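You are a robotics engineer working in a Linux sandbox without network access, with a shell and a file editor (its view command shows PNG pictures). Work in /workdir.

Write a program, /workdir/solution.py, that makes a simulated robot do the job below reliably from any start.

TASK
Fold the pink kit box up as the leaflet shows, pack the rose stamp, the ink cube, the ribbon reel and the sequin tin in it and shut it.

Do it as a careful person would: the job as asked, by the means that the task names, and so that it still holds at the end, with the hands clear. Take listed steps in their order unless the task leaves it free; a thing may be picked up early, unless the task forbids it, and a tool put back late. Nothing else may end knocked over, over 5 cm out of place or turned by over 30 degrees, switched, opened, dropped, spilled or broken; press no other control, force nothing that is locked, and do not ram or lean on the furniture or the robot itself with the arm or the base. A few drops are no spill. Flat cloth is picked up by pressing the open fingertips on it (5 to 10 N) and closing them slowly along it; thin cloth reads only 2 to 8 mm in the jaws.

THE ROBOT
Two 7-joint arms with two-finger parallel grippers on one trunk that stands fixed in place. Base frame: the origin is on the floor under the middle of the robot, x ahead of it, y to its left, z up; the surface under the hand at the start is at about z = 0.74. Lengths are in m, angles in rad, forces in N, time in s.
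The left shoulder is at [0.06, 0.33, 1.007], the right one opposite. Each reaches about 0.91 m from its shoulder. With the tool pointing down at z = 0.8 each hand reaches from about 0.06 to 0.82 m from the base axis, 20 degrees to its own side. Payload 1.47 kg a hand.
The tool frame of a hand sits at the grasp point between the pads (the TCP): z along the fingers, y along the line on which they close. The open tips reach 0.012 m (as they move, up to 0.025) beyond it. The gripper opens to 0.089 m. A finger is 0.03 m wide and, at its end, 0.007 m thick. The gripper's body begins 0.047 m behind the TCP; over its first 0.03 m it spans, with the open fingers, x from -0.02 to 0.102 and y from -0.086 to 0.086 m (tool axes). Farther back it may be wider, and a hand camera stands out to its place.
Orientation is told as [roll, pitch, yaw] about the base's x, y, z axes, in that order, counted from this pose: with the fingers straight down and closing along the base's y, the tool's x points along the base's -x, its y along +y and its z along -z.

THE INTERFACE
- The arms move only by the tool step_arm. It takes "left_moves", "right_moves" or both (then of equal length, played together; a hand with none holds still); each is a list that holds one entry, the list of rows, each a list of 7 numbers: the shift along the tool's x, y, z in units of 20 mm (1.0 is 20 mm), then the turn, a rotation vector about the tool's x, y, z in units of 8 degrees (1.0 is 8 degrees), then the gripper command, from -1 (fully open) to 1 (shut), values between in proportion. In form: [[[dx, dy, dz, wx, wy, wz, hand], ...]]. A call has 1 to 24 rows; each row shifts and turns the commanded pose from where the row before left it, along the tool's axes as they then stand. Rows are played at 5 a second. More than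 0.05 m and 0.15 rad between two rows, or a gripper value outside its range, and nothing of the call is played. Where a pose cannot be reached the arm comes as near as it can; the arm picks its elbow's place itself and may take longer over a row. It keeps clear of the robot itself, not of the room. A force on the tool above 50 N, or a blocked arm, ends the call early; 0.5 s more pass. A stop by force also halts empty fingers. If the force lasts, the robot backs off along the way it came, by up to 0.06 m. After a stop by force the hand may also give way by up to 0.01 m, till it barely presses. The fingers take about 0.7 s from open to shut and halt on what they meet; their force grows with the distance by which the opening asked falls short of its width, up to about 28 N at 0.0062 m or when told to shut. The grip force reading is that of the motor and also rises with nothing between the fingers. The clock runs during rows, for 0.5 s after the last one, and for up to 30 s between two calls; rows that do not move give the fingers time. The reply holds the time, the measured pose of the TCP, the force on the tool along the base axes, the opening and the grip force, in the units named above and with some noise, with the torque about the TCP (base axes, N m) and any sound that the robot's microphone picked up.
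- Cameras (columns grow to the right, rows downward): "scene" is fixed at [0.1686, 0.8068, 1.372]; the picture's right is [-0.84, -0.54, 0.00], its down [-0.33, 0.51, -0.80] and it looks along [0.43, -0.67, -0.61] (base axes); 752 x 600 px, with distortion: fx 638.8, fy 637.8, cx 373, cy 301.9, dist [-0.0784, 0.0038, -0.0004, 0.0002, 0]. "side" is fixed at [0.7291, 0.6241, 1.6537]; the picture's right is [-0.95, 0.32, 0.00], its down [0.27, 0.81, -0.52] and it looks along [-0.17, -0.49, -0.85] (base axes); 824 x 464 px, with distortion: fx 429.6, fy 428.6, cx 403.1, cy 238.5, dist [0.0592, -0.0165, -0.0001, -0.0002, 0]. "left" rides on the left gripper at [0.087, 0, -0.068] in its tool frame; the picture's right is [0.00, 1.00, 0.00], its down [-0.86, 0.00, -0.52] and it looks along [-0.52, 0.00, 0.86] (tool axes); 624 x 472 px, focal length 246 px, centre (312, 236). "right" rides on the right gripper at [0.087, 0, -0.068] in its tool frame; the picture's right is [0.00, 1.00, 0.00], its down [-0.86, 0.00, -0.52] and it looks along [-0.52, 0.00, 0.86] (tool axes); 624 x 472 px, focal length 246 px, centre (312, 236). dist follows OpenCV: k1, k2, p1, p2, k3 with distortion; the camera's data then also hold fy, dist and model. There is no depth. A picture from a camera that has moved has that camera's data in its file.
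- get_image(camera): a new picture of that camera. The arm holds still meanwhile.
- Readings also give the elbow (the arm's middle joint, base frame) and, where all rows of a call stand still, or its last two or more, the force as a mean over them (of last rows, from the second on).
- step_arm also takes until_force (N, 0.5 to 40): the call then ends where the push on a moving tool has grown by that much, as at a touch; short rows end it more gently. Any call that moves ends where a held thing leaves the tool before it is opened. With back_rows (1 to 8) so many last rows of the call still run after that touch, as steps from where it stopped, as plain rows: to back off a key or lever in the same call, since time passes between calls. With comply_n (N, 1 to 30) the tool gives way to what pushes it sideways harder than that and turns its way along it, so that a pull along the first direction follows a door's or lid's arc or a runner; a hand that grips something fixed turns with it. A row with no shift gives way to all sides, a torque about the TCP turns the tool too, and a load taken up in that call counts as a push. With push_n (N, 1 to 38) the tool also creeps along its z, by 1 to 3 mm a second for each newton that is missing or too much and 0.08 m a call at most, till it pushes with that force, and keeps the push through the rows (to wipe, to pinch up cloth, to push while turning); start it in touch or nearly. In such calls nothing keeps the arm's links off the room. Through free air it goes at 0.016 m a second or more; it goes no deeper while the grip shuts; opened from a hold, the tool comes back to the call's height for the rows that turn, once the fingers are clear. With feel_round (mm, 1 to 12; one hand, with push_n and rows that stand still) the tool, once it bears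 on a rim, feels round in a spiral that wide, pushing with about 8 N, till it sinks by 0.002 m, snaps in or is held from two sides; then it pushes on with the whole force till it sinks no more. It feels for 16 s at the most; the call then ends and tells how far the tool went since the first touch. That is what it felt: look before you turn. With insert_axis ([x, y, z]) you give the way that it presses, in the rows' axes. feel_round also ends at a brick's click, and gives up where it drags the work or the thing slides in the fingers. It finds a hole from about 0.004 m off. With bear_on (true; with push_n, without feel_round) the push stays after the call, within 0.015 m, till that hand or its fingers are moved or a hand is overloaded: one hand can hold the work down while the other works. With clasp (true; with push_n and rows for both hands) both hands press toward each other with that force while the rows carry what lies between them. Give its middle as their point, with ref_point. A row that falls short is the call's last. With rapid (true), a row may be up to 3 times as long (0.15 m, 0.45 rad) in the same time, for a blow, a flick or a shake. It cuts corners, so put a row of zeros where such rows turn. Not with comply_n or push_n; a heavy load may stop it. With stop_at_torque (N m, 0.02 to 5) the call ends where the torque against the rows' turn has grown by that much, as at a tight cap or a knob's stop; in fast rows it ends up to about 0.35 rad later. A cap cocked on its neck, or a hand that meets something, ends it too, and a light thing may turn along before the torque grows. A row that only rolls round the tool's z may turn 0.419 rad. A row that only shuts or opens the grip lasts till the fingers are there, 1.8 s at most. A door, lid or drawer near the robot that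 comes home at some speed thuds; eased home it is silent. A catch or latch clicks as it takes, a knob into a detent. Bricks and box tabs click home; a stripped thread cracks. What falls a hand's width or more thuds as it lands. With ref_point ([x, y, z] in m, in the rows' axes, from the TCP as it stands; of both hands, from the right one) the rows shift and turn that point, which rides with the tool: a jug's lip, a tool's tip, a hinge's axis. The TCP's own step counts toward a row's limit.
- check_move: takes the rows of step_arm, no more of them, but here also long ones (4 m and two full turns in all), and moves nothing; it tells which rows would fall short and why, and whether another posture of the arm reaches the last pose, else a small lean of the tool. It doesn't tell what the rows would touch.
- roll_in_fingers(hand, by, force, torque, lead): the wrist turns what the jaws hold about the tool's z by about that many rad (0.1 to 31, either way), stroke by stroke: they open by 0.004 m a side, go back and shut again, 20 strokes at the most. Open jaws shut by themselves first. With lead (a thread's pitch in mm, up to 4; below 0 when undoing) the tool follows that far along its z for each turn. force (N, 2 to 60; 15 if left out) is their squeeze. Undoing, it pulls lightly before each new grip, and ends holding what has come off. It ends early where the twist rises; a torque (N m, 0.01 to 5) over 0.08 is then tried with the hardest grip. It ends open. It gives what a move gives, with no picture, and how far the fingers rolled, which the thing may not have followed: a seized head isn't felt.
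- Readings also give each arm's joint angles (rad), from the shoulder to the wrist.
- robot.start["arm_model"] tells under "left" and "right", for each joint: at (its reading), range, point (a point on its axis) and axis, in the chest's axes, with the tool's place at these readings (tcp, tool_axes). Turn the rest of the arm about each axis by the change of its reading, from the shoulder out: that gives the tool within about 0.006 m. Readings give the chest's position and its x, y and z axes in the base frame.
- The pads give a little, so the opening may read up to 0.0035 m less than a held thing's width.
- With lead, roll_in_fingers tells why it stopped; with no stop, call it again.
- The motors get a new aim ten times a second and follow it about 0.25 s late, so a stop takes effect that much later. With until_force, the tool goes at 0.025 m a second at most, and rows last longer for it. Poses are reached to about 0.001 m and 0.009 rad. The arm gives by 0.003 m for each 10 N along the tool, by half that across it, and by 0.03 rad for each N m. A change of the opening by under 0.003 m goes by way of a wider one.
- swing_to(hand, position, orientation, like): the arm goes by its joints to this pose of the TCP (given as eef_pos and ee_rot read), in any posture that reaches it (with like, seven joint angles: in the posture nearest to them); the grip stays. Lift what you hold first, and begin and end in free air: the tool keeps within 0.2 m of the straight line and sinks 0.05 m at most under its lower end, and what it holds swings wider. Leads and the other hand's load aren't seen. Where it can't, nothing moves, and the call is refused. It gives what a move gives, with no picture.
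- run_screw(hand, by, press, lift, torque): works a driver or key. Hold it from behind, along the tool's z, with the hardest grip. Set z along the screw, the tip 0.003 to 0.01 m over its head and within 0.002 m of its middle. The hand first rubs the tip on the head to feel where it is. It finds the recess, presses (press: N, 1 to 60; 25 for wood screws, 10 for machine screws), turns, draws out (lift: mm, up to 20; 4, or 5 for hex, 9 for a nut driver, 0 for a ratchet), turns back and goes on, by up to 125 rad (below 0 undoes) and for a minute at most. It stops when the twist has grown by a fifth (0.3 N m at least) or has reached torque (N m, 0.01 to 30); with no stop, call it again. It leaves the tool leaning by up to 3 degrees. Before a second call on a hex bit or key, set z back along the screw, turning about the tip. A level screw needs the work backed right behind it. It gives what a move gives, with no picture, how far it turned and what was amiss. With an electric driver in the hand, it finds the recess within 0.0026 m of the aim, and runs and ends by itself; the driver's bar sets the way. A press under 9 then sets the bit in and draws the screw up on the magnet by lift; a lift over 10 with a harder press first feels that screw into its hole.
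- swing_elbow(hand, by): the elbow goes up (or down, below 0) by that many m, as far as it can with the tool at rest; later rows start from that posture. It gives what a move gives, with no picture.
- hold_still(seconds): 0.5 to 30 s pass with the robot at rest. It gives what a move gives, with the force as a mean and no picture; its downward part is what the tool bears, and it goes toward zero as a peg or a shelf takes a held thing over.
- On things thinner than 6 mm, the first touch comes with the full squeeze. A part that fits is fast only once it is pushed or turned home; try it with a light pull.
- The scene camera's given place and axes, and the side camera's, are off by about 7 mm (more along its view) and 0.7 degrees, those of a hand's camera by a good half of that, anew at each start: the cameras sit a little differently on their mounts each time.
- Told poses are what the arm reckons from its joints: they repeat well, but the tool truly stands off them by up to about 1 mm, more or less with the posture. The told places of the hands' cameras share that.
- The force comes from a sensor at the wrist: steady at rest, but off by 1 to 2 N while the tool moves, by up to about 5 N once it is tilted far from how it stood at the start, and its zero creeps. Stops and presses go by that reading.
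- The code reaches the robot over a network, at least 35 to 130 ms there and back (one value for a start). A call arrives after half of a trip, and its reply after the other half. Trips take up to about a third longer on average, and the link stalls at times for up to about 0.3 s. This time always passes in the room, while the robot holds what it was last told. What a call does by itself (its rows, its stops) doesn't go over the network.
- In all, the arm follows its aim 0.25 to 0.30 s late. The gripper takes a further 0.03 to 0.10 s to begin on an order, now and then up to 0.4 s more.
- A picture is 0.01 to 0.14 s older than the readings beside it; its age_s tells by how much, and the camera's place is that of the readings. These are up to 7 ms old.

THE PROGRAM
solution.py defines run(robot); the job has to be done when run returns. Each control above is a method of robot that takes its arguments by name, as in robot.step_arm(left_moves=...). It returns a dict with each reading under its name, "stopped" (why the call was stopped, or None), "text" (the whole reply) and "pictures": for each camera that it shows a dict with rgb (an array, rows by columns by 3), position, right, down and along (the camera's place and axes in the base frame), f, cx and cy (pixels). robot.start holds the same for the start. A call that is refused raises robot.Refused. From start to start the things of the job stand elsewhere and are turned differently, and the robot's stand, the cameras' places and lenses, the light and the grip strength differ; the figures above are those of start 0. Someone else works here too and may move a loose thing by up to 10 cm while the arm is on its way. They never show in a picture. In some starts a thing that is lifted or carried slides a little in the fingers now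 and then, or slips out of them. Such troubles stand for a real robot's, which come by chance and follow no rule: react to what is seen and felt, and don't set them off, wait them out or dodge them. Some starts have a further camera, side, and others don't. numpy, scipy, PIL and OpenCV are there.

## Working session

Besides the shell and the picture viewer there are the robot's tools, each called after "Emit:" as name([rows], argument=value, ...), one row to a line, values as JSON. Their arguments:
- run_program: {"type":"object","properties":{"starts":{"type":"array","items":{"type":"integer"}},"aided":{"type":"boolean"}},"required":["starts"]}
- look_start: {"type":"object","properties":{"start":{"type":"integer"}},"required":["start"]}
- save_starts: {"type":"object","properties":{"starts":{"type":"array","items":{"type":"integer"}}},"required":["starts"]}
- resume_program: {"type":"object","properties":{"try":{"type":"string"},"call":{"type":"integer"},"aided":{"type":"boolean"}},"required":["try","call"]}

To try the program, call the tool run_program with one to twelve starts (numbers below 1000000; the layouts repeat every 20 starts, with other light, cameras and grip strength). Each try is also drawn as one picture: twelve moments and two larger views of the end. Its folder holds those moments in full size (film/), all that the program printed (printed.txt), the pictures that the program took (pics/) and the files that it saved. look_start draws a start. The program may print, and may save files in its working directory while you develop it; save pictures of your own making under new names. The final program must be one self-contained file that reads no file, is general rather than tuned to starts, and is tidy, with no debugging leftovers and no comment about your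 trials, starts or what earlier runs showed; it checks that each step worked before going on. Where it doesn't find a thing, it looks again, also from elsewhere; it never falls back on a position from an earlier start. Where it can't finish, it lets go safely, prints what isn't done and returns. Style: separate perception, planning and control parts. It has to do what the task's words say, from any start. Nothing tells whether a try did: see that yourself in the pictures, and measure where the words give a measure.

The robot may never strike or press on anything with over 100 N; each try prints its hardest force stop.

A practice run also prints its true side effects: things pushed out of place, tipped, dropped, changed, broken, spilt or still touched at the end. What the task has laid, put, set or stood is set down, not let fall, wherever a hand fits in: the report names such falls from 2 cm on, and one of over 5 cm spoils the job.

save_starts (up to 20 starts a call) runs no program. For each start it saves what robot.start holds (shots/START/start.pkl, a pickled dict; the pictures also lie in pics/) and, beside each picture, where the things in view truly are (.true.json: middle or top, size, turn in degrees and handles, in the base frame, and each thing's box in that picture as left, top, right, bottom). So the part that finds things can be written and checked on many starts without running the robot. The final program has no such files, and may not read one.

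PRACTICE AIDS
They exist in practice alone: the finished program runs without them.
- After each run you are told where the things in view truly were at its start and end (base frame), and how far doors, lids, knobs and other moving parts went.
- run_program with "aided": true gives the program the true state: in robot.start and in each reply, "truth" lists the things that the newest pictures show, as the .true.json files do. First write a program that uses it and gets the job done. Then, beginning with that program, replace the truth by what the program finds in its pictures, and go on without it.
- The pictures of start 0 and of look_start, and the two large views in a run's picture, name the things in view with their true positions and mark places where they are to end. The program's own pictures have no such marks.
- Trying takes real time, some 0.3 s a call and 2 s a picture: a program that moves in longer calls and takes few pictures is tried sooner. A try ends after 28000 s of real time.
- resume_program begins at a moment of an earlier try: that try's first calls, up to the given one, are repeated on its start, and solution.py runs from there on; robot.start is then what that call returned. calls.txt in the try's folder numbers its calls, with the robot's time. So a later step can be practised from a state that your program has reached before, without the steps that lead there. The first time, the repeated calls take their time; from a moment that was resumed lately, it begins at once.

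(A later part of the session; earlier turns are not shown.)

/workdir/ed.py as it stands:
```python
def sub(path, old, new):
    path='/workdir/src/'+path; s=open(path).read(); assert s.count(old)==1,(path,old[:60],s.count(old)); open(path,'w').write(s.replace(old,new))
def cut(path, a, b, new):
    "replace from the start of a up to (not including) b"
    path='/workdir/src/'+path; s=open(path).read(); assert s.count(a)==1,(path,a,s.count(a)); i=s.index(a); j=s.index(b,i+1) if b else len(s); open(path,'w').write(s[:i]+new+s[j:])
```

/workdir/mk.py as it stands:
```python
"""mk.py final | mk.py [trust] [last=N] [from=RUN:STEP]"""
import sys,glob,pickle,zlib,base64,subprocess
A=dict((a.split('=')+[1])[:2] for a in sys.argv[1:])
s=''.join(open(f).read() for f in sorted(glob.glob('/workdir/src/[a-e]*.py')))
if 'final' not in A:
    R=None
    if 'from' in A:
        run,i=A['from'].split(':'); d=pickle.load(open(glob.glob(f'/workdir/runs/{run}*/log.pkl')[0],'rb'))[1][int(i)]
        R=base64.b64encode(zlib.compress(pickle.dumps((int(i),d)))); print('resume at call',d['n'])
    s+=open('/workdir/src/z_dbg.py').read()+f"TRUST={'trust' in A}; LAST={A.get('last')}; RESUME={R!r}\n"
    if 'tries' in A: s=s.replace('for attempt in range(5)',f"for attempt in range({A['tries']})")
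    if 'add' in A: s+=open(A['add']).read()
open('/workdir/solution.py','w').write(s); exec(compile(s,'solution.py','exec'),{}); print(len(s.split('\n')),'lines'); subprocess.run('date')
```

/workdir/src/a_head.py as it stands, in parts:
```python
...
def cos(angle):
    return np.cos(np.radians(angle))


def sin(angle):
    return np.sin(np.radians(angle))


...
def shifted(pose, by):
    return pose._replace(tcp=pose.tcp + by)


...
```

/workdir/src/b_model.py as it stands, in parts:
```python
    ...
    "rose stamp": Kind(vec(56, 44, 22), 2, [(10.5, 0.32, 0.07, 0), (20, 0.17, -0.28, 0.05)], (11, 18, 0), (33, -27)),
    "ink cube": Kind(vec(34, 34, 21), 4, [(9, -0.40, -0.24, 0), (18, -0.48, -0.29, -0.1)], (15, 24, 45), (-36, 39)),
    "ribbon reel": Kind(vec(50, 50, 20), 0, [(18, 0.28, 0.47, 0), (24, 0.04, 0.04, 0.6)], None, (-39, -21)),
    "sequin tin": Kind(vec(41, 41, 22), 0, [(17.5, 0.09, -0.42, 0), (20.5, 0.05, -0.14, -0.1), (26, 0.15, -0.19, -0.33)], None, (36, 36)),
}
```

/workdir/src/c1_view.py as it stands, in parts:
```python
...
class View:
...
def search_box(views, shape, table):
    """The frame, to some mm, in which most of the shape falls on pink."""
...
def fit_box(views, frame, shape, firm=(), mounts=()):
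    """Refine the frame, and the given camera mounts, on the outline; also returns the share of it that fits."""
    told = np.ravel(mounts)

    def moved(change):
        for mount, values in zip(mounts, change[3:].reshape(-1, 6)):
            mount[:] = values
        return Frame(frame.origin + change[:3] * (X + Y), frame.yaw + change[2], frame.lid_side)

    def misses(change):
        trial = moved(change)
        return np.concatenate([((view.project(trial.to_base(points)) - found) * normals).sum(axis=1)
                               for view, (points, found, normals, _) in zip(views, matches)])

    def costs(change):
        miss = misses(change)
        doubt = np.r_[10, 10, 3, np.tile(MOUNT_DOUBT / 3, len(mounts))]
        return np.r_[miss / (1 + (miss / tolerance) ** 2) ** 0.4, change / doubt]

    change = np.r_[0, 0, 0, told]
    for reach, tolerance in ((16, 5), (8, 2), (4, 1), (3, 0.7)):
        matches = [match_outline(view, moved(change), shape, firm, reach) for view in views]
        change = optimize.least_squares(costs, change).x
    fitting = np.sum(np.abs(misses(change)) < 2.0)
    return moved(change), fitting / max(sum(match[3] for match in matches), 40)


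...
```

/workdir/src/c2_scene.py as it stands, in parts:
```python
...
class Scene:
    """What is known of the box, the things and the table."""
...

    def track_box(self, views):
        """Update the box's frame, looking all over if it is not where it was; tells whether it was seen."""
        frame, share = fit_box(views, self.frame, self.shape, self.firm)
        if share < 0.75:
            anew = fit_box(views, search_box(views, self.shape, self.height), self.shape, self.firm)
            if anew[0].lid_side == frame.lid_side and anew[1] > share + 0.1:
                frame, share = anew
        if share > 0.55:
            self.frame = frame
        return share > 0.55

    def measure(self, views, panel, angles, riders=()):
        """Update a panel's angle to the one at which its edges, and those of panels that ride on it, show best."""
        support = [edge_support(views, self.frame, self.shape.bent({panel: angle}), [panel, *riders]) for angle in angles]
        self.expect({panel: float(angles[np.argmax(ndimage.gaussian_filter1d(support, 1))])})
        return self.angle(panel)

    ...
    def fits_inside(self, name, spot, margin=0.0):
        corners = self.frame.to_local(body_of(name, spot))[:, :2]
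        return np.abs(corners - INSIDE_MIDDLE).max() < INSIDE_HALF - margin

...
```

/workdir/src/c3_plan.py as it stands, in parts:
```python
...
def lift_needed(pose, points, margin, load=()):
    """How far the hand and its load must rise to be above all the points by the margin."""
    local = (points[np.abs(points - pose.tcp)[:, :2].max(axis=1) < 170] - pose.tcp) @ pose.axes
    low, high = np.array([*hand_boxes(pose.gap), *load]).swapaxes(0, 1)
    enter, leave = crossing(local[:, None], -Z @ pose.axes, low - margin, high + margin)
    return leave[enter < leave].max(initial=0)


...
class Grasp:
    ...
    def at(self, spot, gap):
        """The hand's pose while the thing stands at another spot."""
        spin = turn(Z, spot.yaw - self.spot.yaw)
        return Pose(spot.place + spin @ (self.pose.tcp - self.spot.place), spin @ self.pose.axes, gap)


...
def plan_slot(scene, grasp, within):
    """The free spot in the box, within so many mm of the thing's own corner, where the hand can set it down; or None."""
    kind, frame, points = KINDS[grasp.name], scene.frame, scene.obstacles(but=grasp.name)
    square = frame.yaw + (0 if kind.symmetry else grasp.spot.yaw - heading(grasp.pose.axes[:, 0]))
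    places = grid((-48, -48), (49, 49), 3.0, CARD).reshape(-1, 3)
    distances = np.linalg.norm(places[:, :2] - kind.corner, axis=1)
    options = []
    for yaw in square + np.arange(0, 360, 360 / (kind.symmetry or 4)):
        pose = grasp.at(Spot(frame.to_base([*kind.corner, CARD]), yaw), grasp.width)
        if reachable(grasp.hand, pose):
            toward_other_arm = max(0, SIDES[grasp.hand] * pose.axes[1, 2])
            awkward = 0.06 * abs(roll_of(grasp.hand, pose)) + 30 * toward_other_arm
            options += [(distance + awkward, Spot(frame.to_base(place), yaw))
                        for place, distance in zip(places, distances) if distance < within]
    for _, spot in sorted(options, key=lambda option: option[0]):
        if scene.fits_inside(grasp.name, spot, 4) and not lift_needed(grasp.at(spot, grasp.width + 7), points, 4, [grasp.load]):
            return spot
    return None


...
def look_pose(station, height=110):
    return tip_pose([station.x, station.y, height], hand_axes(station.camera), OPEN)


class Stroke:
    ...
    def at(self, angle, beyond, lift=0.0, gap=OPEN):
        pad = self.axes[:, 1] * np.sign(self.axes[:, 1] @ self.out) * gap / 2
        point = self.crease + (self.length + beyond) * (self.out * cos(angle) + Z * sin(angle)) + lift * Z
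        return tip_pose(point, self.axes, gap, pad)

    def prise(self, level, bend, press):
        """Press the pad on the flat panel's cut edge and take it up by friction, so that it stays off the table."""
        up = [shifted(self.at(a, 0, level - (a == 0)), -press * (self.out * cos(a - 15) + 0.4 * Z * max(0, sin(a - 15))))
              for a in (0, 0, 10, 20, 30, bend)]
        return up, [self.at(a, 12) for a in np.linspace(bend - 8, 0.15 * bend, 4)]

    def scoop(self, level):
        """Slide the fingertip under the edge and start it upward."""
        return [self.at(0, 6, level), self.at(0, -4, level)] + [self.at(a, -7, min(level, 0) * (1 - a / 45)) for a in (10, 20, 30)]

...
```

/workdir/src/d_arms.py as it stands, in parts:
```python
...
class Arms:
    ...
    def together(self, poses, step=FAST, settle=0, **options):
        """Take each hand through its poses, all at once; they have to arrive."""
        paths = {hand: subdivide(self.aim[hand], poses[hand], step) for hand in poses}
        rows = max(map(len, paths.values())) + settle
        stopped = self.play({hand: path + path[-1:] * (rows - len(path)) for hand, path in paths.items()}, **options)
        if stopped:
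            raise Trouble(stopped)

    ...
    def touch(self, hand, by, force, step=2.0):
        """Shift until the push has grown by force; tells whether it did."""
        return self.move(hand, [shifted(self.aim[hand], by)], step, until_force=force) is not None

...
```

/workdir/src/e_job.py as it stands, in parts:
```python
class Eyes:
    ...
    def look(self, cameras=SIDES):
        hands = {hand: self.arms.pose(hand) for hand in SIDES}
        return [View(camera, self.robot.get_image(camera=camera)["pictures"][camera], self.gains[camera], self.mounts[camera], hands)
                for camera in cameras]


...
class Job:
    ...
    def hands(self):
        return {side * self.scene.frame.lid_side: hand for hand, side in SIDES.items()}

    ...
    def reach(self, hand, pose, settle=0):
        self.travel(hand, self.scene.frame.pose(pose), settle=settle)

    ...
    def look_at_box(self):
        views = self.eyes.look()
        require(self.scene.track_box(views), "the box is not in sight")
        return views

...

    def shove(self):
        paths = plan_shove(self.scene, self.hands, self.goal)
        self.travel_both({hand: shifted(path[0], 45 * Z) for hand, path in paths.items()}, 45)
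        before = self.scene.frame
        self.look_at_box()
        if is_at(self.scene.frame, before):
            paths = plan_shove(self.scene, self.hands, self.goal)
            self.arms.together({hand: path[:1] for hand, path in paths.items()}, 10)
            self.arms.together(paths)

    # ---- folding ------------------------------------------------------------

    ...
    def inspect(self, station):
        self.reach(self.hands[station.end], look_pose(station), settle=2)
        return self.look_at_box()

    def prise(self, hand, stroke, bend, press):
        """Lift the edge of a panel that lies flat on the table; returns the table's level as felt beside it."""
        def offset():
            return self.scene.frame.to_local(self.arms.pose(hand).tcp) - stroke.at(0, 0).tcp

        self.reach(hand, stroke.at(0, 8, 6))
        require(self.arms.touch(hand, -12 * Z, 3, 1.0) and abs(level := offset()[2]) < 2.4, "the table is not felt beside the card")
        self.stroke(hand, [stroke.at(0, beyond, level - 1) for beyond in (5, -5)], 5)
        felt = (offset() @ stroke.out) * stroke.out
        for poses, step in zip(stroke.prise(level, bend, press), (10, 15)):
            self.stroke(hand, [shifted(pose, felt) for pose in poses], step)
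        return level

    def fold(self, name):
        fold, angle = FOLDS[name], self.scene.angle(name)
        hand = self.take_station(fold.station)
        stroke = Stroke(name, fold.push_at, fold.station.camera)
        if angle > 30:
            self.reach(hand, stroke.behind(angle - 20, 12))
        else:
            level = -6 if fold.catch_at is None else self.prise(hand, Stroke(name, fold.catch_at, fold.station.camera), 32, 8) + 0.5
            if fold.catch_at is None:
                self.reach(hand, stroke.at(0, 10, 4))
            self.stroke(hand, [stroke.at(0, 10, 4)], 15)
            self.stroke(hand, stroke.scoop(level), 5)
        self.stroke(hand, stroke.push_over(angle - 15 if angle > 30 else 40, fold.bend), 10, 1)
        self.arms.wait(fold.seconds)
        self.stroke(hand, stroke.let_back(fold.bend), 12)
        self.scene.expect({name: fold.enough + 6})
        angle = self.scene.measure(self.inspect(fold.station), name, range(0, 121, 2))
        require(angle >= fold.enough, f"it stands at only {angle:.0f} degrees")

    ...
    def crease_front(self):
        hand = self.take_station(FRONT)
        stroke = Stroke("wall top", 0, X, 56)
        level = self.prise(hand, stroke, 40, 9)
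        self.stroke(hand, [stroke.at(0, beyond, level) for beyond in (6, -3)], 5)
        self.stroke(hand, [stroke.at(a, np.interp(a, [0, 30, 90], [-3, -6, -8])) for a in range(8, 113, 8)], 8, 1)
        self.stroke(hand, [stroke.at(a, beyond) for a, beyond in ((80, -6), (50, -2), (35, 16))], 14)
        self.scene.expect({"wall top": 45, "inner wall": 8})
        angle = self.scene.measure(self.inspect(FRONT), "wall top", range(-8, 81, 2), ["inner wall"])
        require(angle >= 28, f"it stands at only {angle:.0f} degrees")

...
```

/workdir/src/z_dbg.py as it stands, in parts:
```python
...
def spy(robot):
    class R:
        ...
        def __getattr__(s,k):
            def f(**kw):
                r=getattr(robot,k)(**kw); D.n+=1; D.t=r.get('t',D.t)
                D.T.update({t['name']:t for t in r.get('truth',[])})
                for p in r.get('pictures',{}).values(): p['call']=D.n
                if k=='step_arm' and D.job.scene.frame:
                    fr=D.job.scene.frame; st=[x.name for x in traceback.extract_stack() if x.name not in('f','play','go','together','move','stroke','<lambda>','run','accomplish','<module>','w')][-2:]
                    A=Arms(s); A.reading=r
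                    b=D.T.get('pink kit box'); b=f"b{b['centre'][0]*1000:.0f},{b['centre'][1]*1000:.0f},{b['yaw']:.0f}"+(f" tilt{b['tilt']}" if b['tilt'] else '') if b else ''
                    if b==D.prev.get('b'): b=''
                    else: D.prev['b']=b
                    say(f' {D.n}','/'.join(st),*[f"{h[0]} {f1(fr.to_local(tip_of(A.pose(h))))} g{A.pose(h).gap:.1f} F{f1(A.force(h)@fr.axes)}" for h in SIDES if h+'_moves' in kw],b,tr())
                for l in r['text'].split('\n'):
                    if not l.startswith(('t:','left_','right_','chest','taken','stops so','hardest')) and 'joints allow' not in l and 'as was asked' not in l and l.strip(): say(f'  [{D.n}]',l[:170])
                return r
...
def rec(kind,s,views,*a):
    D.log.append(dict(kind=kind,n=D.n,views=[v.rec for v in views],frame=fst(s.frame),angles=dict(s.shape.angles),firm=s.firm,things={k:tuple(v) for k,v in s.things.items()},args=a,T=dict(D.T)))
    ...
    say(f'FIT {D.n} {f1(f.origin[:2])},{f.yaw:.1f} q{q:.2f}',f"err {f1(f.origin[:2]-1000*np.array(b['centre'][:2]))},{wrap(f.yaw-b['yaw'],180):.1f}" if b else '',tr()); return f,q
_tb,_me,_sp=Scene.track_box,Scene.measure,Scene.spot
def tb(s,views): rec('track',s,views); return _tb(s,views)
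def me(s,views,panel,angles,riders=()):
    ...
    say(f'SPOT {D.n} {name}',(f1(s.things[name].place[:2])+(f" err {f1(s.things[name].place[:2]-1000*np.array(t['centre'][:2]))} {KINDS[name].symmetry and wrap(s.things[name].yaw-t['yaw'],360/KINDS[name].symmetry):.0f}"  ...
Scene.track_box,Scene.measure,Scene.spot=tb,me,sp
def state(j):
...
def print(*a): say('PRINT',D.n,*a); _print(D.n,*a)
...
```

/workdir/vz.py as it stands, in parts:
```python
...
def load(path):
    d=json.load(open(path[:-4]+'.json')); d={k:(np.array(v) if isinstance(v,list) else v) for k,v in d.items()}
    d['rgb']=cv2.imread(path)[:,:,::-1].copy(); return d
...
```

```bash
cd /workdir && ./py - <<'E'
from ed import *
sub('b_model.py','(-39, -21))','(-39, -24))'); sub('b_model.py','(-36, 39))','(-39, 36))'); sub('b_model.py','(36, 36))','(36, 33))')
sub('c3_plan.py','''    for _, spot in sorted(options, key=lambda option: option[0]):
        if scene.fits_inside(grasp.name, spot, 4) and not lift_needed(grasp.at(spot, grasp.width + 7), points, 4, [grasp.load]):
''','''    for margin, (_, spot) in product((5, 2), sorted(options, key=lambda option: option[0])):
        if scene.fits_inside(grasp.name, spot, 4) and not lift_needed(grasp.at(spot, grasp.width), points, margin, [grasp.load]):
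''')
E
./py v/a.py; ./py mk.py trust tries=2
```

```text
9 [491.62 -10.44 739.34] ['ink cube'] 0.4
  aside ink cube [484.   472.   739.34]
  shove {'right': [-94.0, -167.0, 1.0, 0], 'left': [94.0, 320.0, 1.0, 0]}
   rose stamp right 56.0 cam 35 tilt 15 slot [ 27. -21.] 90 z [24, 24, 24, 24, 24, 24, 24, 74, 84, 24] 8 0.4 0.5
   ink cube left 34.0 cam 20 tilt 0 slot [-39.  36.] 0 z [24, 40, 40, 24, 24, 24, 24, 24, 24, 24, 24, 24, 71, 24, 24] 16 0.0 0.8
   ribbon reel right 50.0 cam 0 tilt 0 slot [-39. -24.] 0 z [24, 24, 24, 24, 24, 68, 68] 30 0.1 0.5
   sequin tin left 41.0 cam 0 tilt 0 slot [30. 33.] -90 z [24, 24, 23, 24, 23, 24, 24, 24, 24, 24, 24, 24, 71, 71, 42] 30 0.3 1.0
17 [444.    10.   740.14] ['ink cube'] 0.4
  aside ink cube [588.   272.   740.14]
  shove {'left': [94.0, -167.0, 1.0, 0], 'right': [94.0, 320.0, 1.0, 0]}
   rose stamp right 44.0 cam 18 tilt 0 slot [ 33. -27.] 0 z [24, 24, 24, 24, 62, 62, 24, 24, 24, 70, 70] 13 0.0 0.8
   ink cube left 34.0 cam -28 tilt 0 slot [-39.  36.] 0 z [24, 24, 24, 24, 24, 24, 71, 71, 24] 12 0.1 0.7
   ribbon reel right 50.0 cam 0 tilt 0 slot [-39. -24.] 0 z [24, 24, 24, 24, 24, 62, 62, 52, 24, 24, 69, 69, 41] 18 0.2 0.8
   sequin tin left 41.0 cam 0 tilt 0 slot [36. 33.] 0 z [24, 24, 24, 24, 71, 71, 42] 30 0.2 0.5
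5 [392.97 -80.39 739.54] ['ink cube'] 0.4
  aside ink cube [380.   344.   739.54]
  shove {'right': [94.0, -167.0, 1.0, 0], 'left': [94.0, 320.0, 3.0, 20]}
   rose stamp right 44.0 cam -49 tilt 0 slot [ 33. -27.] 0 z [24, 24, 24, 24, 24, 24, 70, 70, 70] 30 0.1 0.5
   ink cube left 34.0 cam 39 tilt 0 slot [-39.  36.] 0 z [24, 24, 40, 40, 40, 24, 24, 24, 24, 24, 24, 71, 71, 24, 24] 10 0.1 0.8
   ribbon reel right 50.0 cam 0 tilt 0 slot [-39. -24.] 0 z [24, 24, 24, 24, 24, 24, 24, 24, 68, 68] 30 0.2 0.5
   sequin tin left 41.0 cam 0 tilt 0 slot [36. 33.] 0 z [24, 24, 43, 62, 62, 37, 24, 71, 71] 25 0.3 0.7
10 [492.   -80.   739.74] ['ink cube'] 0.4
  aside ink cube [484.   344.   739.74]
  shove {'right': [94.0, -167.0, 1.0, 0], 'left': [94.0, 320.0, 1.0, 0]}
   rose stamp right 44.0 cam 9 tilt 20 slot [ 33. -27.] 0 z [24, 24, 24, 24, 24, 24, 24, 91, 83] 30 0.2 0.4
   ink cube left 34.0 cam 43 tilt 0 slot [-39.  36.] 0 z [24, 24, 24, 24, 24, 50, 90, 95, 55, 24, 71, 71, 24, 24] 12 0.1 0.8
   ribbon reel right 50.0 cam 0 tilt 0 slot [-39. -24.] 0 z [24, 24, 24, 24, 68, 68] 30 0.2 0.5
   sequin tin left 41.0 cam 0 tilt 10 slot [36. 33.] 0 z [24, 24, 24, 77, 77, 77, 64, 24, 49, 80] 15 0.1 0.6
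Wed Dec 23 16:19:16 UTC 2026
1657 lines
```

```bash
cd /workdir
./py mk.py trust tries=2
```

```text
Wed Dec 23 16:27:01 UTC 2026
1657 lines
```

Emit:
run_program(starts=[47,45], aided=true)

```text
start 47: the program ran to its end; ended at 435 s after 215 calls; force stops 0; side effects: none; picture: runs/044_start47/film.png
truly, at the start (base frame, m): pink kit box middle [0.613, -0.076, 0.741], turned -2.0 degrees; rose stamp middle [0.725, -0.317, 0.751], turned -8.0 degrees; pink kit box inside top [0.613, -0.074, 0.743], turned -2.0 degrees; ink cube middle [0.508, 0.27, 0.75], turned -64.0 degrees; ribbon reel middle [0.803, -0.329, 0.75], turned -83.0 degrees; sequin tin middle [0.756, 0.303, 0.751], turned 128.0 degrees; pink kit box inner wall middle [0.606, -0.248, 0.741], turned to -0.0 degrees (shut 90.0, open 0.0); pink kit box wall top middle [0.607, -0.219, 0.741], turned to -0.0 degrees (shut 90.0, open 0.0); pink kit box left front ear middle [0.499, -0.186, 0.741], turned to -0.0 degrees (shut 90.0, open 0.0); pink kit box front wall middle [0.608, -0.191, 0.741], turned to -0.0 degrees (shut 90.0, open 0.0); pink kit box left lid wing middle [0.523, 0.156, 0.741], turned to 0.0 degrees (shut 90.0, open 0.0); pink kit box left back ear middle [0.508, 0.043, 0.741], turned to 0.0 degrees (shut 90.0, open 0.0); pink kit box right front ear middle [0.717, -0.195, 0.741], turned to -0.0 degrees (shut 90.0, open 0.0); pink kit box lid middle [0.622, 0.148, 0.741], turned to 0.0 degrees (shut 90.0, open 0.0); pink kit box back wall middle [0.618, 0.039, 0.741], turned to -0.0 degrees (shut 90.0, open 0.0); pink kit box left side middle [0.503, -0.071, 0.741], turned to 0.0 degrees (shut 90.0, open 0.0)
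truly, at the end (base frame, m): pink kit box middle [0.547, -0.075, 0.741], turned -1.0 degrees; rose stamp middle [0.725, -0.317, 0.751], turned -8.0 degrees; pink kit box inside top [0.547, -0.073, 0.743], turned -1.0 degrees; ink cube middle [0.532, 0.344, 0.75], turned -65.0 degrees; ribbon reel middle [0.803, -0.329, 0.75], turned -83.0 degrees; sequin tin middle [0.756, 0.303, 0.751], turned 128.0 degrees; pink kit box inner wall middle [0.545, -0.207, 0.804], turned to 2.8 degrees (shut 90.0, open 0.0); pink kit box wall top middle [0.545, -0.205, 0.776], turned to 44.8 degrees (shut 90.0, open 0.0); pink kit box front wall middle [0.545, -0.184, 0.757], turned to 37.3 degrees (shut 90.0, open 0.0); pink kit box right back ear middle [0.608, 0.013, 0.77], turned to 83.3 degrees (shut 90.0, open 0.0); pink kit box left back ear middle [0.491, 0.016, 0.769], turned to 82.9 degrees (shut 90.0, open 0.0); pink kit box right front ear middle [0.604, -0.165, 0.77], turned to 83.6 degrees (shut 90.0, open 0.0); pink kit box left front ear middle [0.489, -0.162, 0.769], turned to 84.3 degrees (shut 90.0, open 0.0); pink kit box back wall middle [0.549, 0.04, 0.742], turned to 0.2 degrees (shut 90.0, open 0.0); pink kit box right side middle [0.635, -0.076, 0.767], turned to 82.7 degrees (shut 90.0, open 0.0); pink kit box left side middle [0.461, -0.073, 0.767], turned to 85.2 degrees (shut 90.0, open 0.0)
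truly, parts that move: pink kit box inner wall turns from 90 (shut) to 0 (open) degrees: -0 at the start, -4.1 to 20.4 on the way, 2.8 at the end; pink kit box wall top turns from 90 (shut) to 0 (open) degrees: -0 at the start, -0.8 to 91.2 on the way, 44.8 at the end; pink kit box left front ear turns from 90 (shut) to 0 (open) degrees: -0 at the start, -24.2 to 159.6 on the way, 84.3 at the end; pink kit box front wall turns from 90 (shut) to 0 (open) degrees: -0 at the start, -0.1 to 88.3 on the way, 37.3 at the end; pink kit box left lid wing turns from 90 (shut) to 0 (open) degrees: 0 at the start, 0 to 0 on the way, 0 at the end; pink kit box left back ear turns from 90 (shut) to 0 (open) degrees: 0 at the start, -24.2 to 157.3 on the way, 82.9 at the end; pink kit box right front ear turns from 90 (shut) to 0 (open) degrees: -0 at the start, -11.6 to 158.6 on the way, 83.6 at the end; pink kit box lid turns from 90 (shut) to 0 (open) degrees: 0 at the start, -0.4 to 0.1 on the way, -0.3 at the end
196 Could not raise the front wall: the box is not in sight
214 Could not raise the front wall: the box is not in sight
215 GAVE UP raise the front wall

start 45: the program ran to its end; ended at 456 s after 234 calls; force stops 0; side effects: none; picture: runs/044_start45/film.png
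truly, at the start (base frame, m): pink kit box middle [0.435, -0.121, 0.741], turned -25.0 degrees; rose stamp middle [0.609, -0.454, 0.751], turned 131.0 degrees; pink kit box inside top [0.435, -0.119, 0.743], turned -25.0 degrees; ink cube middle [0.354, 0.136, 0.75], turned 129.0 degrees; ribbon reel middle [0.752, -0.273, 0.75], turned -61.0 degrees; sequin tin middle [0.516, 0.325, 0.751], turned -57.0 degrees; pink kit box left lid wing middle [0.439, 0.128, 0.741], turned to 0.0 degrees (shut 90.0, open 0.0); pink kit box lid middle [0.528, 0.083, 0.741], turned to 0.0 degrees (shut 90.0, open 0.0); pink kit box left back ear middle [0.383, 0.029, 0.741], turned to 0.0 degrees (shut 90.0, open 0.0); pink kit box lid flap middle [0.571, 0.179, 0.741], turned to 0.0 degrees (shut 90.0, open 0.0); pink kit box back wall middle [0.482, -0.016, 0.741], turned to -0.0 degrees (shut 90.0, open 0.0); pink kit box right lid wing middle [0.62, 0.045, 0.741], turned to 0.0 degrees (shut 90.0, open 0.0); pink kit box front wall middle [0.387, -0.225, 0.741], turned to -0.0 degrees (shut 90.0, open 0.0); pink kit box wall top middle [0.375, -0.251, 0.741], turned to -0.0 degrees (shut 90.0, open 0.0); pink kit box inner wall middle [0.363, -0.277, 0.741], turned to 0.0 degrees (shut 90.0, open 0.0); pink kit box right front ear middle [0.487, -0.271, 0.741], turned to -0.0 degrees (shut 90.0, open 0.0)
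truly, at the end (base frame, m): pink kit box middle [0.396, -0.073, 0.741], turned -1.0 degrees; rose stamp middle [0.609, -0.454, 0.751], turned 131.0 degrees; pink kit box inside top [0.396, -0.071, 0.743], turned -1.0 degrees; ink cube middle [0.383, 0.344, 0.75], turned 128.0 degrees; ribbon reel middle [0.752, -0.273, 0.75], turned -61.0 degrees; sequin tin middle [0.516, 0.325, 0.751], turned -57.0 degrees; pink kit box inner wall middle [0.392, -0.233, 0.765], turned to 51.2 degrees (shut 90.0, open 0.0); pink kit box wall top middle [0.392, -0.217, 0.743], turned to 6.7 degrees (shut 90.0, open 0.0); pink kit box left back ear middle [0.341, 0.017, 0.769], turned to 84.8 degrees (shut 90.0, open 0.0); pink kit box right back ear middle [0.456, 0.013, 0.769], turned to 85.7 degrees (shut 90.0, open 0.0); pink kit box left front ear middle [0.337, -0.16, 0.769], turned to 83.7 degrees (shut 90.0, open 0.0); pink kit box front wall middle [0.393, -0.188, 0.742], turned to 1.0 degrees (shut 90.0, open 0.0); pink kit box right front ear middle [0.45, -0.164, 0.769], turned to 83.2 degrees (shut 90.0, open 0.0); pink kit box left side middle [0.31, -0.071, 0.767], turned to 86.4 degrees (shut 90.0, open 0.0); pink kit box right side middle [0.482, -0.075, 0.767], turned to 85.8 degrees (shut 90.0, open 0.0); pink kit box back wall middle [0.399, 0.042, 0.742], turned to 0.2 degrees (shut 90.0, open 0.0)
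truly, parts that move: pink kit box left lid wing turns from 90 (shut) to 0 (open) degrees: 0 at the start, 0 to 0 on the way, 0 at the end; pink kit box lid turns from 90 (shut) to 0 (open) degrees: 0 at the start, -0.3 to 0.1 on the way, -0.3 at the end; pink kit box left back ear turns from 90 (shut) to 0 (open) degrees: 0 at the start, -27.9 to 160.9 on the way, 84.8 at the end; pink kit box lid flap turns from 90 (shut) to 0 (open) degrees: 0 at the start, 0 to 0.1 on the way, 0.1 at the end; pink kit box back wall turns from 90 (shut) to 0 (open) degrees: -0 at the start, -0.1 to 0.4 on the way, 0.2 at the end; pink kit box right lid wing turns from 90 (shut) to 0 (open) degrees: 0 at the start, 0 to 0.1 on the way, 0 at the end; pink kit box front wall turns from 90 (shut) to 0 (open) degrees: -0 at the start, -0.1 to 5.9 on the way, 1 at the end; pink kit box wall top turns from 90 (shut) to 0 (open) degrees: -0 at the start, -0.9 to 18.6 on the way, 6.7 at the end
195 Could not crease the top of the front wall: it stands at only 7 degrees
232 Could not crease the top of the front wall: it stands at only 7 degrees
234 GAVE UP crease the top of the front wall
```

```bash
cd /workdir; for s in 47 45; do grep -E '^(FIT|MEASURE|SPOT|PRINT)' runs/044_start$s/log.txt | sed -E 's/^FIT ([0-9]+) [^ ]+ /F\1 /; s/ [A-Z]+=[-0-9]+//g' | tr '\n' '|' | sed 's/MEASURE/\nM/g; s/ err//g'; echo; echo; done; sed -n '/STEP 8/,$p' runs/044_start45/log.txt | grep -v -E 'travel|look_around|SPOT' | cut -c1-130 | head -16
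```

```text
F23 q0.50 3.2,0.5,-0.0 |F26 q0.98 0.0,0.1,-0.5 |SPOT 26 rose stamp 725.5,-314.0 0.5,3.0 2|SPOT 26 ink cube 509.0,270.0 1.0,0.0 -1|SPOT 26 ribbon reel 804.0,-327.5 1.0,1.5 0|SPOT 26 sequin tin 756.5,301.5 0.5,-1.5 0|F30 q0.99 0.3,0.2,-0.5 |SPOT 30 rose stamp 726.0,-314.5 1.0,2.5 2|SPOT 30 ink cube 509.5,270.5 1.5,0.5 -1|SPOT 30 ribbon reel no|SPOT 30 sequin tin 756.5,303.5 0.5,0.5 0|SPOT 33 ink cube 509.0,270.5 1.0,0.5 -0|SPOT 42 ink cube 535.0,345.0 3.0,1.0 2|F46 q0.99 0.2,0.2,-0.4 |SPOT 46 rose stamp 726.0,-314.5 1.0,2.5 1|SPOT 46 ink cube 532.0,343.0 0.0,-1.0 1|SPOT 46 ribbon reel no|SPOT 46 sequin tin 755.5,301.0 -0.5,-2.0 0|F50 q0.79 -1.5,1.3,-0.8 |F57 q0.12 51.1,-3.9,0.1 |F57 q0.98 -0.1,-0.2,-0.1 |SPOT 57 rose stamp 726.0,-315.0 1.0,2.0 1|SPOT 57 ink cube 532.0,342.5 0.0,-1.5 1|SPOT 57 ribbon reel no|SPOT 57 sequin tin 755.5,301.0 -0.5,-2.0 0|F61 q0.81 -1.4,0.9,-0.3 |F68 q0.98 -0.9,0.1,0.2 |SPOT 68 rose stamp 726.0,-315.0 1.0,2.0 2|SPOT 68 ink cube 532.0,343.0 0.0,-1.0 1|SPOT 68 ribbon reel no|SPOT 68 sequin tin 756.5,303.5 0.5,0.5 0|F72 q0.98 -0.8,0.5,0.1 |F80 q0.96 -0.7,0.4,0.1 |F93 q0.86 -0.5,0.4,0.2 |
M 93 far side 84.0 true 83.6|F99 q0.95 0.1,0.0,0.4 |F107 q0.93 -0.4,0.4,0.3 |F116 q0.87 -0.5,-0.0,0.1 |
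M 116 near side 86.0 true 86.4|F122 q0.94 -0.7,0.3,0.0 |F129 q0.81 0.1,0.7,0.2 |F135 q0.84 0.2,0.6,0.2 |
M 135 far back ear 87.0 true 83.4|F138 q0.84 0.2,0.6,0.2 |F144 q0.83 -0.6,0.6,0.0 |
M 144 near back ear 84.0 true 83.0|F149 q0.98 -0.4,0.4,-0.0 |F157 q0.94 -0.3,0.3,-0.0 |F163 q0.96 -0.3,0.2,-0.1 |
M 163 near front ear 87.0 true 84.3|F166 q0.96 -0.3,0.2,-0.1 |F172 q0.95 -0.2,0.2,-0.1 |
M 172 far front ear 84.0 true 83.6|F175 q1.00 -0.1,0.5,-0.1 |F186 q0.62 0.1,-0.1,0.0 |F186 q0.62 0.1,-0.1,0.0 |
M 186 wall top 46.0 true 44.4|F189 q0.62 0.2,-0.2,0.0 |F189 q0.62 0.2,-0.2,0.0 |F196 q0.30 0.2,2.0,-0.1 |F196 q0.01 39.9,5.5,50.1 |PRINT 196 Could not raise the front wall: the box is not in sight|F210 q0.99 0.2,0.3,-0.1 |SPOT 210 rose stamp 726.0,-314.0 1.0,3.0 1|SPOT 210 ink cube 532.5,342.5 0.5,-1.5 2|SPOT 210 ribbon reel 803.0,-329.0 0.0,0.0 0|SPOT 210 sequin tin 756.5,302.0 0.5,-1.0 0|F214 q0.40 0.2,2.2,-0.1 |F214 q0.06 16.1,-475.0,-15.5 |PRINT 214 Could not raise the front wall: the box is not in sight|PRINT 215 GAVE UP raise the front wall|

F23 q0.65 -0.3,-0.1,0.7 |F26 q0.97 -1.6,-0.3,0.5 |SPOT 26 rose stamp 607.0,-455.5 -2.0,-1.5 0|SPOT 26 ink cube 353.0,135.5 -1.0,-0.5 0|SPOT 26 ribbon reel 754.0,-272.0 2.0,1.0 0|SPOT 26 sequin tin 516.5,325.0 0.5,0.0 0|F30 q0.98 -1.4,-0.2,0.4 |SPOT 30 rose stamp no|SPOT 30 ink cube 353.0,135.0 -1.0,-1.0 0|SPOT 30 ribbon reel no|SPOT 30 sequin tin 518.0,325.0 2.0,0.0 0|SPOT 33 ink cube 352.5,137.0 -1.5,1.0 -1|SPOT 42 ink cube 384.0,345.5 1.0,1.5 0|F46 q0.97 -1.4,-0.2,0.4 |SPOT 46 rose stamp no|SPOT 46 ink cube 382.5,343.5 -0.5,-0.5 0|SPOT 46 ribbon reel no|SPOT 46 sequin tin 518.0,325.0 2.0,0.0 0|F50 q0.80 -1.4,-0.5,0.3 |F57 q0.11 -6.1,-45.6,-8.6 |F57 q0.97 -0.7,-0.2,0.3 |SPOT 57 rose stamp no|SPOT 57 ink cube 382.5,344.0 -0.5,0.0 0|SPOT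 57 ribbon reel no|SPOT 57 sequin tin 518.0,325.0 2.0,0.0 0|F61 q0.74 -1.3,-0.8,0.5 |F61 q0.74 -1.3,-0.8,0.5 |F68 q0.96 -1.3,-0.6,-0.1 |SPOT 68 rose stamp no|SPOT 68 ink cube 382.5,344.0 -0.5,0.0 0|SPOT 68 ribbon reel no|SPOT 68 sequin tin 518.0,325.0 2.0,0.0 0|F72 q0.76 -2.0,-1.4,-0.1 |F79 q0.97 -0.9,-0.8,0.1 |SPOT 79 rose stamp no|SPOT 79 ink cube 382.0,344.0 -1.0,0.0 0|SPOT 79 ribbon reel no|SPOT 79 sequin tin 517.5,325.5 1.5,0.5 0|F83 q0.96 -0.6,-1.3,-0.1 |F91 q0.91 -0.7,-1.4,-0.1 |F104 q0.84 -0.4,-0.7,-0.0 |
M 104 far side 86.0 true 85.6|F110 q0.91 0.1,-1.3,0.0 |F117 q0.90 0.0,-1.5,-0.0 |F126 q0.77 -0.1,-1.1,-0.2 |
M 126 near side 88.0 true 87.5|F132 q0.90 -0.6,-1.3,-0.2 |F139 q0.74 -1.3,-1.6,-0.2 |F139 q0.75 -0.3,-1.6,-0.1 |F145 q0.77 -1.3,-1.8,-0.2 |
M 145 far back ear 84.0 true 85.8|F148 q0.79 -1.3,-1.8,-0.2 |F154 q0.83 -1.3,-1.8,-0.2 |
M 154 near back ear 84.0 true 84.9|F159 q0.98 -0.8,-1.4,-0.1 |F166 q0.91 -0.8,-0.5,-0.1 |F172 q0.91 -0.9,-1.3,-0.2 |
M 172 near front ear 84.0 true 83.8|F175 q0.90 -0.9,-1.7,-0.1 |F181 q0.92 -0.8,-1.2,-0.2 |
M 181 far front ear 84.0 true 83.3|F184 q0.93 -0.7,-2.0,-0.3 |F195 q0.60 -0.9,-2.5,-0.4 |F195 q0.57 -0.6,10.6,-0.4 |
M 195 wall top 46.0 true 6.7|PRINT 195 Could not crease the top of the front wall: it stands at only 7 degrees|F209 q0.98 -1.6,0.1,-0.2 |SPOT 209 rose stamp 607.5,-456.0 -1.5,-2.0 0|SPOT 209 ink cube 383.0,343.5 0.0,-0.5 -0|SPOT 209 ribbon reel 754.0,-272.0 2.0,1.0 0|SPOT 209 sequin tin 516.5,324.5 0.5,-0.5 0|F213 q0.90 -0.7,-2.6,-0.4 |F221 q0.70 -0.5,-2.9,-0.5 |F221 q0.00 64.0,-21.0,48.5 |F232 q0.68 -0.3,-2.6,-0.6 |F232 q0.60 0.1,10.9,-0.6 |
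M 232 wall top 48.0 true 6.7|PRINT 232 Could not crease the top of the front wall: it stands at only 7 degrees|PRINT 234 GAVE UP crease the top of the front wall|

STEP 8 crease the top of the front wall call 181 t 355
FIT 184 395.3,-76.0,-1.3 q0.93 err -0.7,-2.0,-0.3 
 186 prise/touch r -0.3,-159.3,3.6 g88.9 F0.4,0.2,0.2  
 187 crease_front/prise r 0.3,-150.5,2.9 g89.0 F0.8,-8.0,3.0  
 188 crease_front/prise r -0.7,-134.1,38.3 g89.0 F-1.5,-10.5,5.6 b396,-73,-1 IW=26 WT=18
 189 crease_front/prise r 0.3,-162.0,9.0 g88.9 F0.3,0.2,0.2  IW=8 WT=4
 190 _run_code/crease_front r 0.1,-148.5,3.5 g88.9 F-0.1,0.1,0.1  
 191 _run_code/crease_front r -0.0,-78.3,47.6 g88.9 F-0.6,-2.2,1.2  IW=96 WT=19 FW=6
 192 _run_code/crease_front r -0.4,-154.5,44.3 g88.9 F0.2,0.4,0.1  IW=48 WT=7 FW=1
FIT 195 395.1,-75.5,-1.4 q0.60 err -0.9,-2.5,-0.4 
FIT 195 395.4,-62.4,-1.4 q0.57 err -0.6,10.6,-0.4 
MEASURE 195 wall top 46.0 true 6.7
PRINT 195 Could not crease the top of the front wall: it stands at only 7 degrees
 196 let_go/lift l 2.2,43.9,31.5 g59.6 F0.6,0.3,1.5  
  [196] stopped in row 8 (left hand): the held thing left the tool; the commanded pose is now the measured one
 197 let_go/lift l -3.1,41.9,107.8 g59.6 F-0.4,-0.9,0.1  
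```

```bash
cd /workdir && for s in 47 45; do grep -E 'place_blank/shove|^STEP|prise ' runs/044_start$s/log.txt | cut -c1-150; done; ./py -c "
import pickle
for s in (47,45): m=pickle.load(open(f'runs/044_start{s}/log.pkl','rb'))[1][2]; print(m['goal'],m['mounts']['left'].round(1),m['mounts']['right'].round(1))"
```

```text
STEP 0 find the box and the things call 0 t 0
STEP 1 bring the blank to the table's edge call 26 t 48
 51 place_blank/shove l 93.5,319.5,1.9 g0.0 F0.0,-0.1,-0.3 r 94.3,-166.4,-0.1 g0.0 F-0.3,-0.1,1.2  
 52 place_blank/shove l 93.2,319.6,1.7 g0.0 F0.0,0.0,0.4 r 94.3,-166.4,-0.1 g0.0 F0.8,0.4,0.9  
 53 place_blank/shove l 7.9,313.2,2.7 g0.0 F-0.9,-1.9,6.2 r 32.6,-170.1,0.2 g0.0 F0.3,0.5,-0.1 b554,-69,-4 
 62 place_blank/shove l 94.5,319.2,1.3 g0.0 F0.2,0.1,0.8 r 94.8,-166.6,-0.2 g0.0 F-1.0,-0.3,1.4  
 63 place_blank/shove l 94.2,319.2,0.9 g0.0 F-0.1,-0.1,0.4 r 94.8,-166.6,-0.2 g0.0 F0.2,0.2,0.8  
 64 place_blank/shove l 59.1,310.8,2.8 g0.0 F-1.1,-1.8,5.6 r 97.1,-172.3,0.1 g0.0 F-0.1,0.1,-0.6 b546,-74,-1 
STEP 2 fold the far side up call 68 t 137
 83 fold/prise r 90.1,-10.3,3.4 g88.7 F7.2,0.7,-0.5  
 84 fold/prise r 74.2,-10.0,29.9 g88.7 F0.3,0.4,-0.3 b544,-75,-1 RS=6
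 85 fold/prise r 101.8,-9.5,8.7 g88.7 F0.4,0.1,0.0  
STEP 3 fold the near side up call 93 t 198
STEP 4 fold the far back ear in call 116 t 252
STEP 5 fold the near back ear in call 135 t 283
STEP 6 fold the near front ear in call 144 t 298
STEP 7 fold the far front ear in call 163 t 328
STEP 8 crease the top of the front wall call 172 t 343
 178 crease_front/prise r 0.0,-151.5,3.2 g89.0 F-0.7,-6.9,1.6  
 179 crease_front/prise r 0.3,-137.4,38.8 g89.0 F-2.0,-9.2,3.0  IW=20 WT=23
 180 crease_front/prise r 0.1,-163.0,9.3 g88.7 F0.2,-0.3,-0.7  IW=5 WT=6
STEP 9 raise the front wall call 186 t 366
STEP 0 find the box and the things call 0 t 0
STEP 1 bring the blank to the table's edge call 26 t 45
 51 place_blank/shove l 93.9,319.9,4.6 g0.0 F0.4,-0.9,0.4 r 93.0,-167.9,0.4 g0.0 F-0.1,0.5,0.2  
 52 place_blank/shove l 93.9,319.9,4.5 g0.0 F0.1,-0.3,0.5 r 93.1,-167.9,0.7 g0.0 F-0.0,0.5,0.4  
 53 place_blank/shove l -105.1,349.6,4.4 g0.0 F-1.2,-1.4,4.6 r 99.5,-94.1,-0.1 g0.0 F-0.2,0.1,0.2 b421,-62,-11 
 62 place_blank/shove l 94.2,319.3,1.8 g0.0 F0.3,0.2,0.0 r 94.1,-168.5,0.5 g0.0 F0.1,0.0,0.2  
 63 place_blank/shove l 94.2,319.3,2.0 g0.0 F-0.0,0.2,0.0 r 94.1,-168.6,0.5 g0.0 F0.1,0.4,0.2  
 64 place_blank/shove l 9.3,309.1,3.0 g0.0 F-1.4,-0.6,4.7 r 99.1,-170.7,0.6 g0.0 F-0.1,0.3,0.3 b405,-66,-4 
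 73 place_blank/shove l 94.5,319.7,1.7 g0.0 F0.3,0.0,-0.2 r 94.3,-168.8,0.6 g0.0 F-0.0,0.2,0.3  
 74 place_blank/shove l 94.4,319.8,1.6 g0.0 F0.3,0.0,0.0 r 94.2,-169.0,0.8 g0.0 F0.3,0.0,0.5  
 75 place_blank/shove l 61.1,311.0,3.1 g0.0 F-1.4,-1.4,5.0 r 95.5,-175.6,0.6 g0.0 F0.3,0.2,0.1 b395,-74,-1 
STEP 2 fold the far side up call 79 t 156
 94 fold/prise r 90.9,-10.9,3.8 g88.9 F7.3,1.0,-0.1 b395,-74,-1 
 95 fold/prise r 80.6,-12.9,31.3 g89.0 F8.5,-1.5,0.6 b394,-74,-2 RS=33
 96 fold/prise r 102.4,-10.5,8.2 g88.4 F-0.0,0.3,0.4  RS=11
STEP 3 fold the near side up call 104 t 216
STEP 4 fold the far back ear in call 126 t 267
STEP 5 fold the near back ear in call 145 t 298
STEP 6 fold the near front ear in call 154 t 312
STEP 7 fold the far front ear in call 172 t 341
STEP 8 crease the top of the front wall call 181 t 355
 187 crease_front/prise r 0.3,-150.5,2.9 g89.0 F0.8,-8.0,3.0  
 188 crease_front/prise r -0.7,-134.1,38.3 g89.0 F-1.5,-10.5,5.6 b396,-73,-1 IW=26 WT=18
 189 crease_front/prise r 0.3,-162.0,9.0 g88.9 F0.3,0.2,0.2  IW=8 WT=4
 224 crease_front/prise r 0.3,-146.3,3.4 g88.9 F0.4,-0.3,3.2  
 225 crease_front/prise r -0.4,-124.6,37.5 g88.9 F-0.3,-0.2,-0.3  IW=51
 226 crease_front/prise r -0.4,-157.7,9.4 g88.9 F0.1,0.4,0.7  IW=48
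(array([542.        , -80.        , 739.84151847]), np.float64(0.0), 1) [-2.5  1.3  0.8 -0.1  0.1  0.2] [ 0.8  4.   7.8 -0.3  0.4  0. ]
(array([392.        , -80.        , 739.94136013]), np.float64(-0.0), 1) [ 0.1  0.4 -0.2  0.1 -0.1  0.1] [ 0.6  2.7  0.4 -0.2  0.   0.3]
```

```bash
cd /workdir && ./py - <<'E'
from ed import *
sub('e_job.py','''            self.arms.together({hand: path[:1] for hand, path in paths.items()}, 10)
            self.arms.together(paths)
''','''            self.arms.together({hand: [shifted(path[0], 5 * Z)] for hand, path in paths.items()}, 10, 1)
            for hand, path in paths.items():
                self.arms.touch(hand, -10 * Z, 2.5, 1.0)
                level = self.arms.aim[hand].tcp[2] - path[0].tcp[2]
                paths[hand] = [shifted(pose, (level - 0.3) * Z) for pose in path]
            self.arms.together(paths)
''')
sub('e_job.py','''    def shove(self):
''','''    def shove(self):
        """Slide the blank with the fingertips on the table, as they would ride up on the card from any higher."""
''')
sub('e_job.py','''            self.arms.together(paths)
''','''            self.arms.together(paths)
            self.scene.frame = self.goal
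''')
sub('e_job.py','''        self.reach(self.hands[station.end], look_pose(station), settle=2)
        return self.look_at_box()
''','''        """Look at the box while it is held."""
        self.reach(self.hands[station.end], look_pose(station), settle=2)
        views = self.eyes.look()
        self.scene.follow_box(views)
        return views
''')
cut('c2_scene.py','    def track_box','    def measure','''    def follow_box(self, views, start=None):
        """Update the box's frame if its outline fits nearby; tells whether it did."""
        frame, share = fit_box(views, start or self.frame, self.shape, self.firm)
        fits = share > 0.7 and frame.lid_side == self.frame.lid_side
        if fits:
            self.frame = frame
        return fits

    def track_box(self, views):
        """The same, looking all over if the box is not where it was."""
        return self.follow_box(views) or self.follow_box(views, search_box(views, self.shape, self.height))

''')
sub('c1_view.py','(4, 1), (3, 0.7))','(5, 1), (4, 0.7))')
sub('c1_view.py','np.abs(misses(change)) < 2.0','np.abs(misses(change)) < 3.0')
cut('c3_plan.py','    def prise(self','    def scoop','''    def prise(self, level, bend):
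        """Press the pad on the flat panel's cut edge and take it up by friction, so far that it stays off the table.

        The push eases as the panel rises, else the inner wall would buckle at its own crease, not at the wall top's.
        """
        up = [shifted(self.at(a, 0, level - (a == 0)),
                      -np.interp(a, [18, 40], [10, 5]) * (self.out * cos(a - 15) + 0.4 * Z * max(0, sin(a - 15))))
              for a in (0, 0, 10, 20, 30, bend)]
        return up, [self.at(a, 12) for a in np.linspace(bend - 8, 0.15 * bend, 4)]

''')
sub('e_job.py','def prise(self, hand, stroke, bend, press)','def prise(self, hand, stroke, bend)')
sub('e_job.py','stroke.prise(level, bend, press)','stroke.prise(level, bend)')
sub('e_job.py','camera), 32, 8) + 0.5','camera), 32) + 0.5')
sub('e_job.py','stroke, 40, 9)','stroke, 40)')
sub('z_dbg.py','_tb,_me,_sp=Scene.track_box,','_tb,_me,_sp=Scene.follow_box,')
sub('z_dbg.py',"def tb(s,views): rec('track',s,views); return _tb(s,views)","def tb(s,views,start=None): rec('track',s,views); return _tb(s,views,start)")
sub('z_dbg.py','Scene.track_box,Scene.measure,Scene.spot=','Scene.follow_box,Scene.measure,Scene.spot=')
sub('z_dbg.py',"'<module>','w')","'<module>','w','_run_code','_run_module_as_main')")
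E
cat > lg <<'E'
#!/bin/bash
# lg RUNprefix from to : moves without travel
f=$(ls -d /workdir/runs/$1*|head -1)/log.txt
sed -n "/^STEP $2 /,/^STEP ${3:-99} /p" $f | grep -v -E '/travel |look_around|/lift |take_station' | sed -E 's/^FIT ([0-9]+) [^ ]+ /F\1 /; s/ [a-z_]+\/([a-z_]+) / \1 /' | cut -c1-140
E
chmod +x lg; ./py mk.py tries=2 from=044_start45:8
```

```text
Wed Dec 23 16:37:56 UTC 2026
resume at call 181
1671 lines
```

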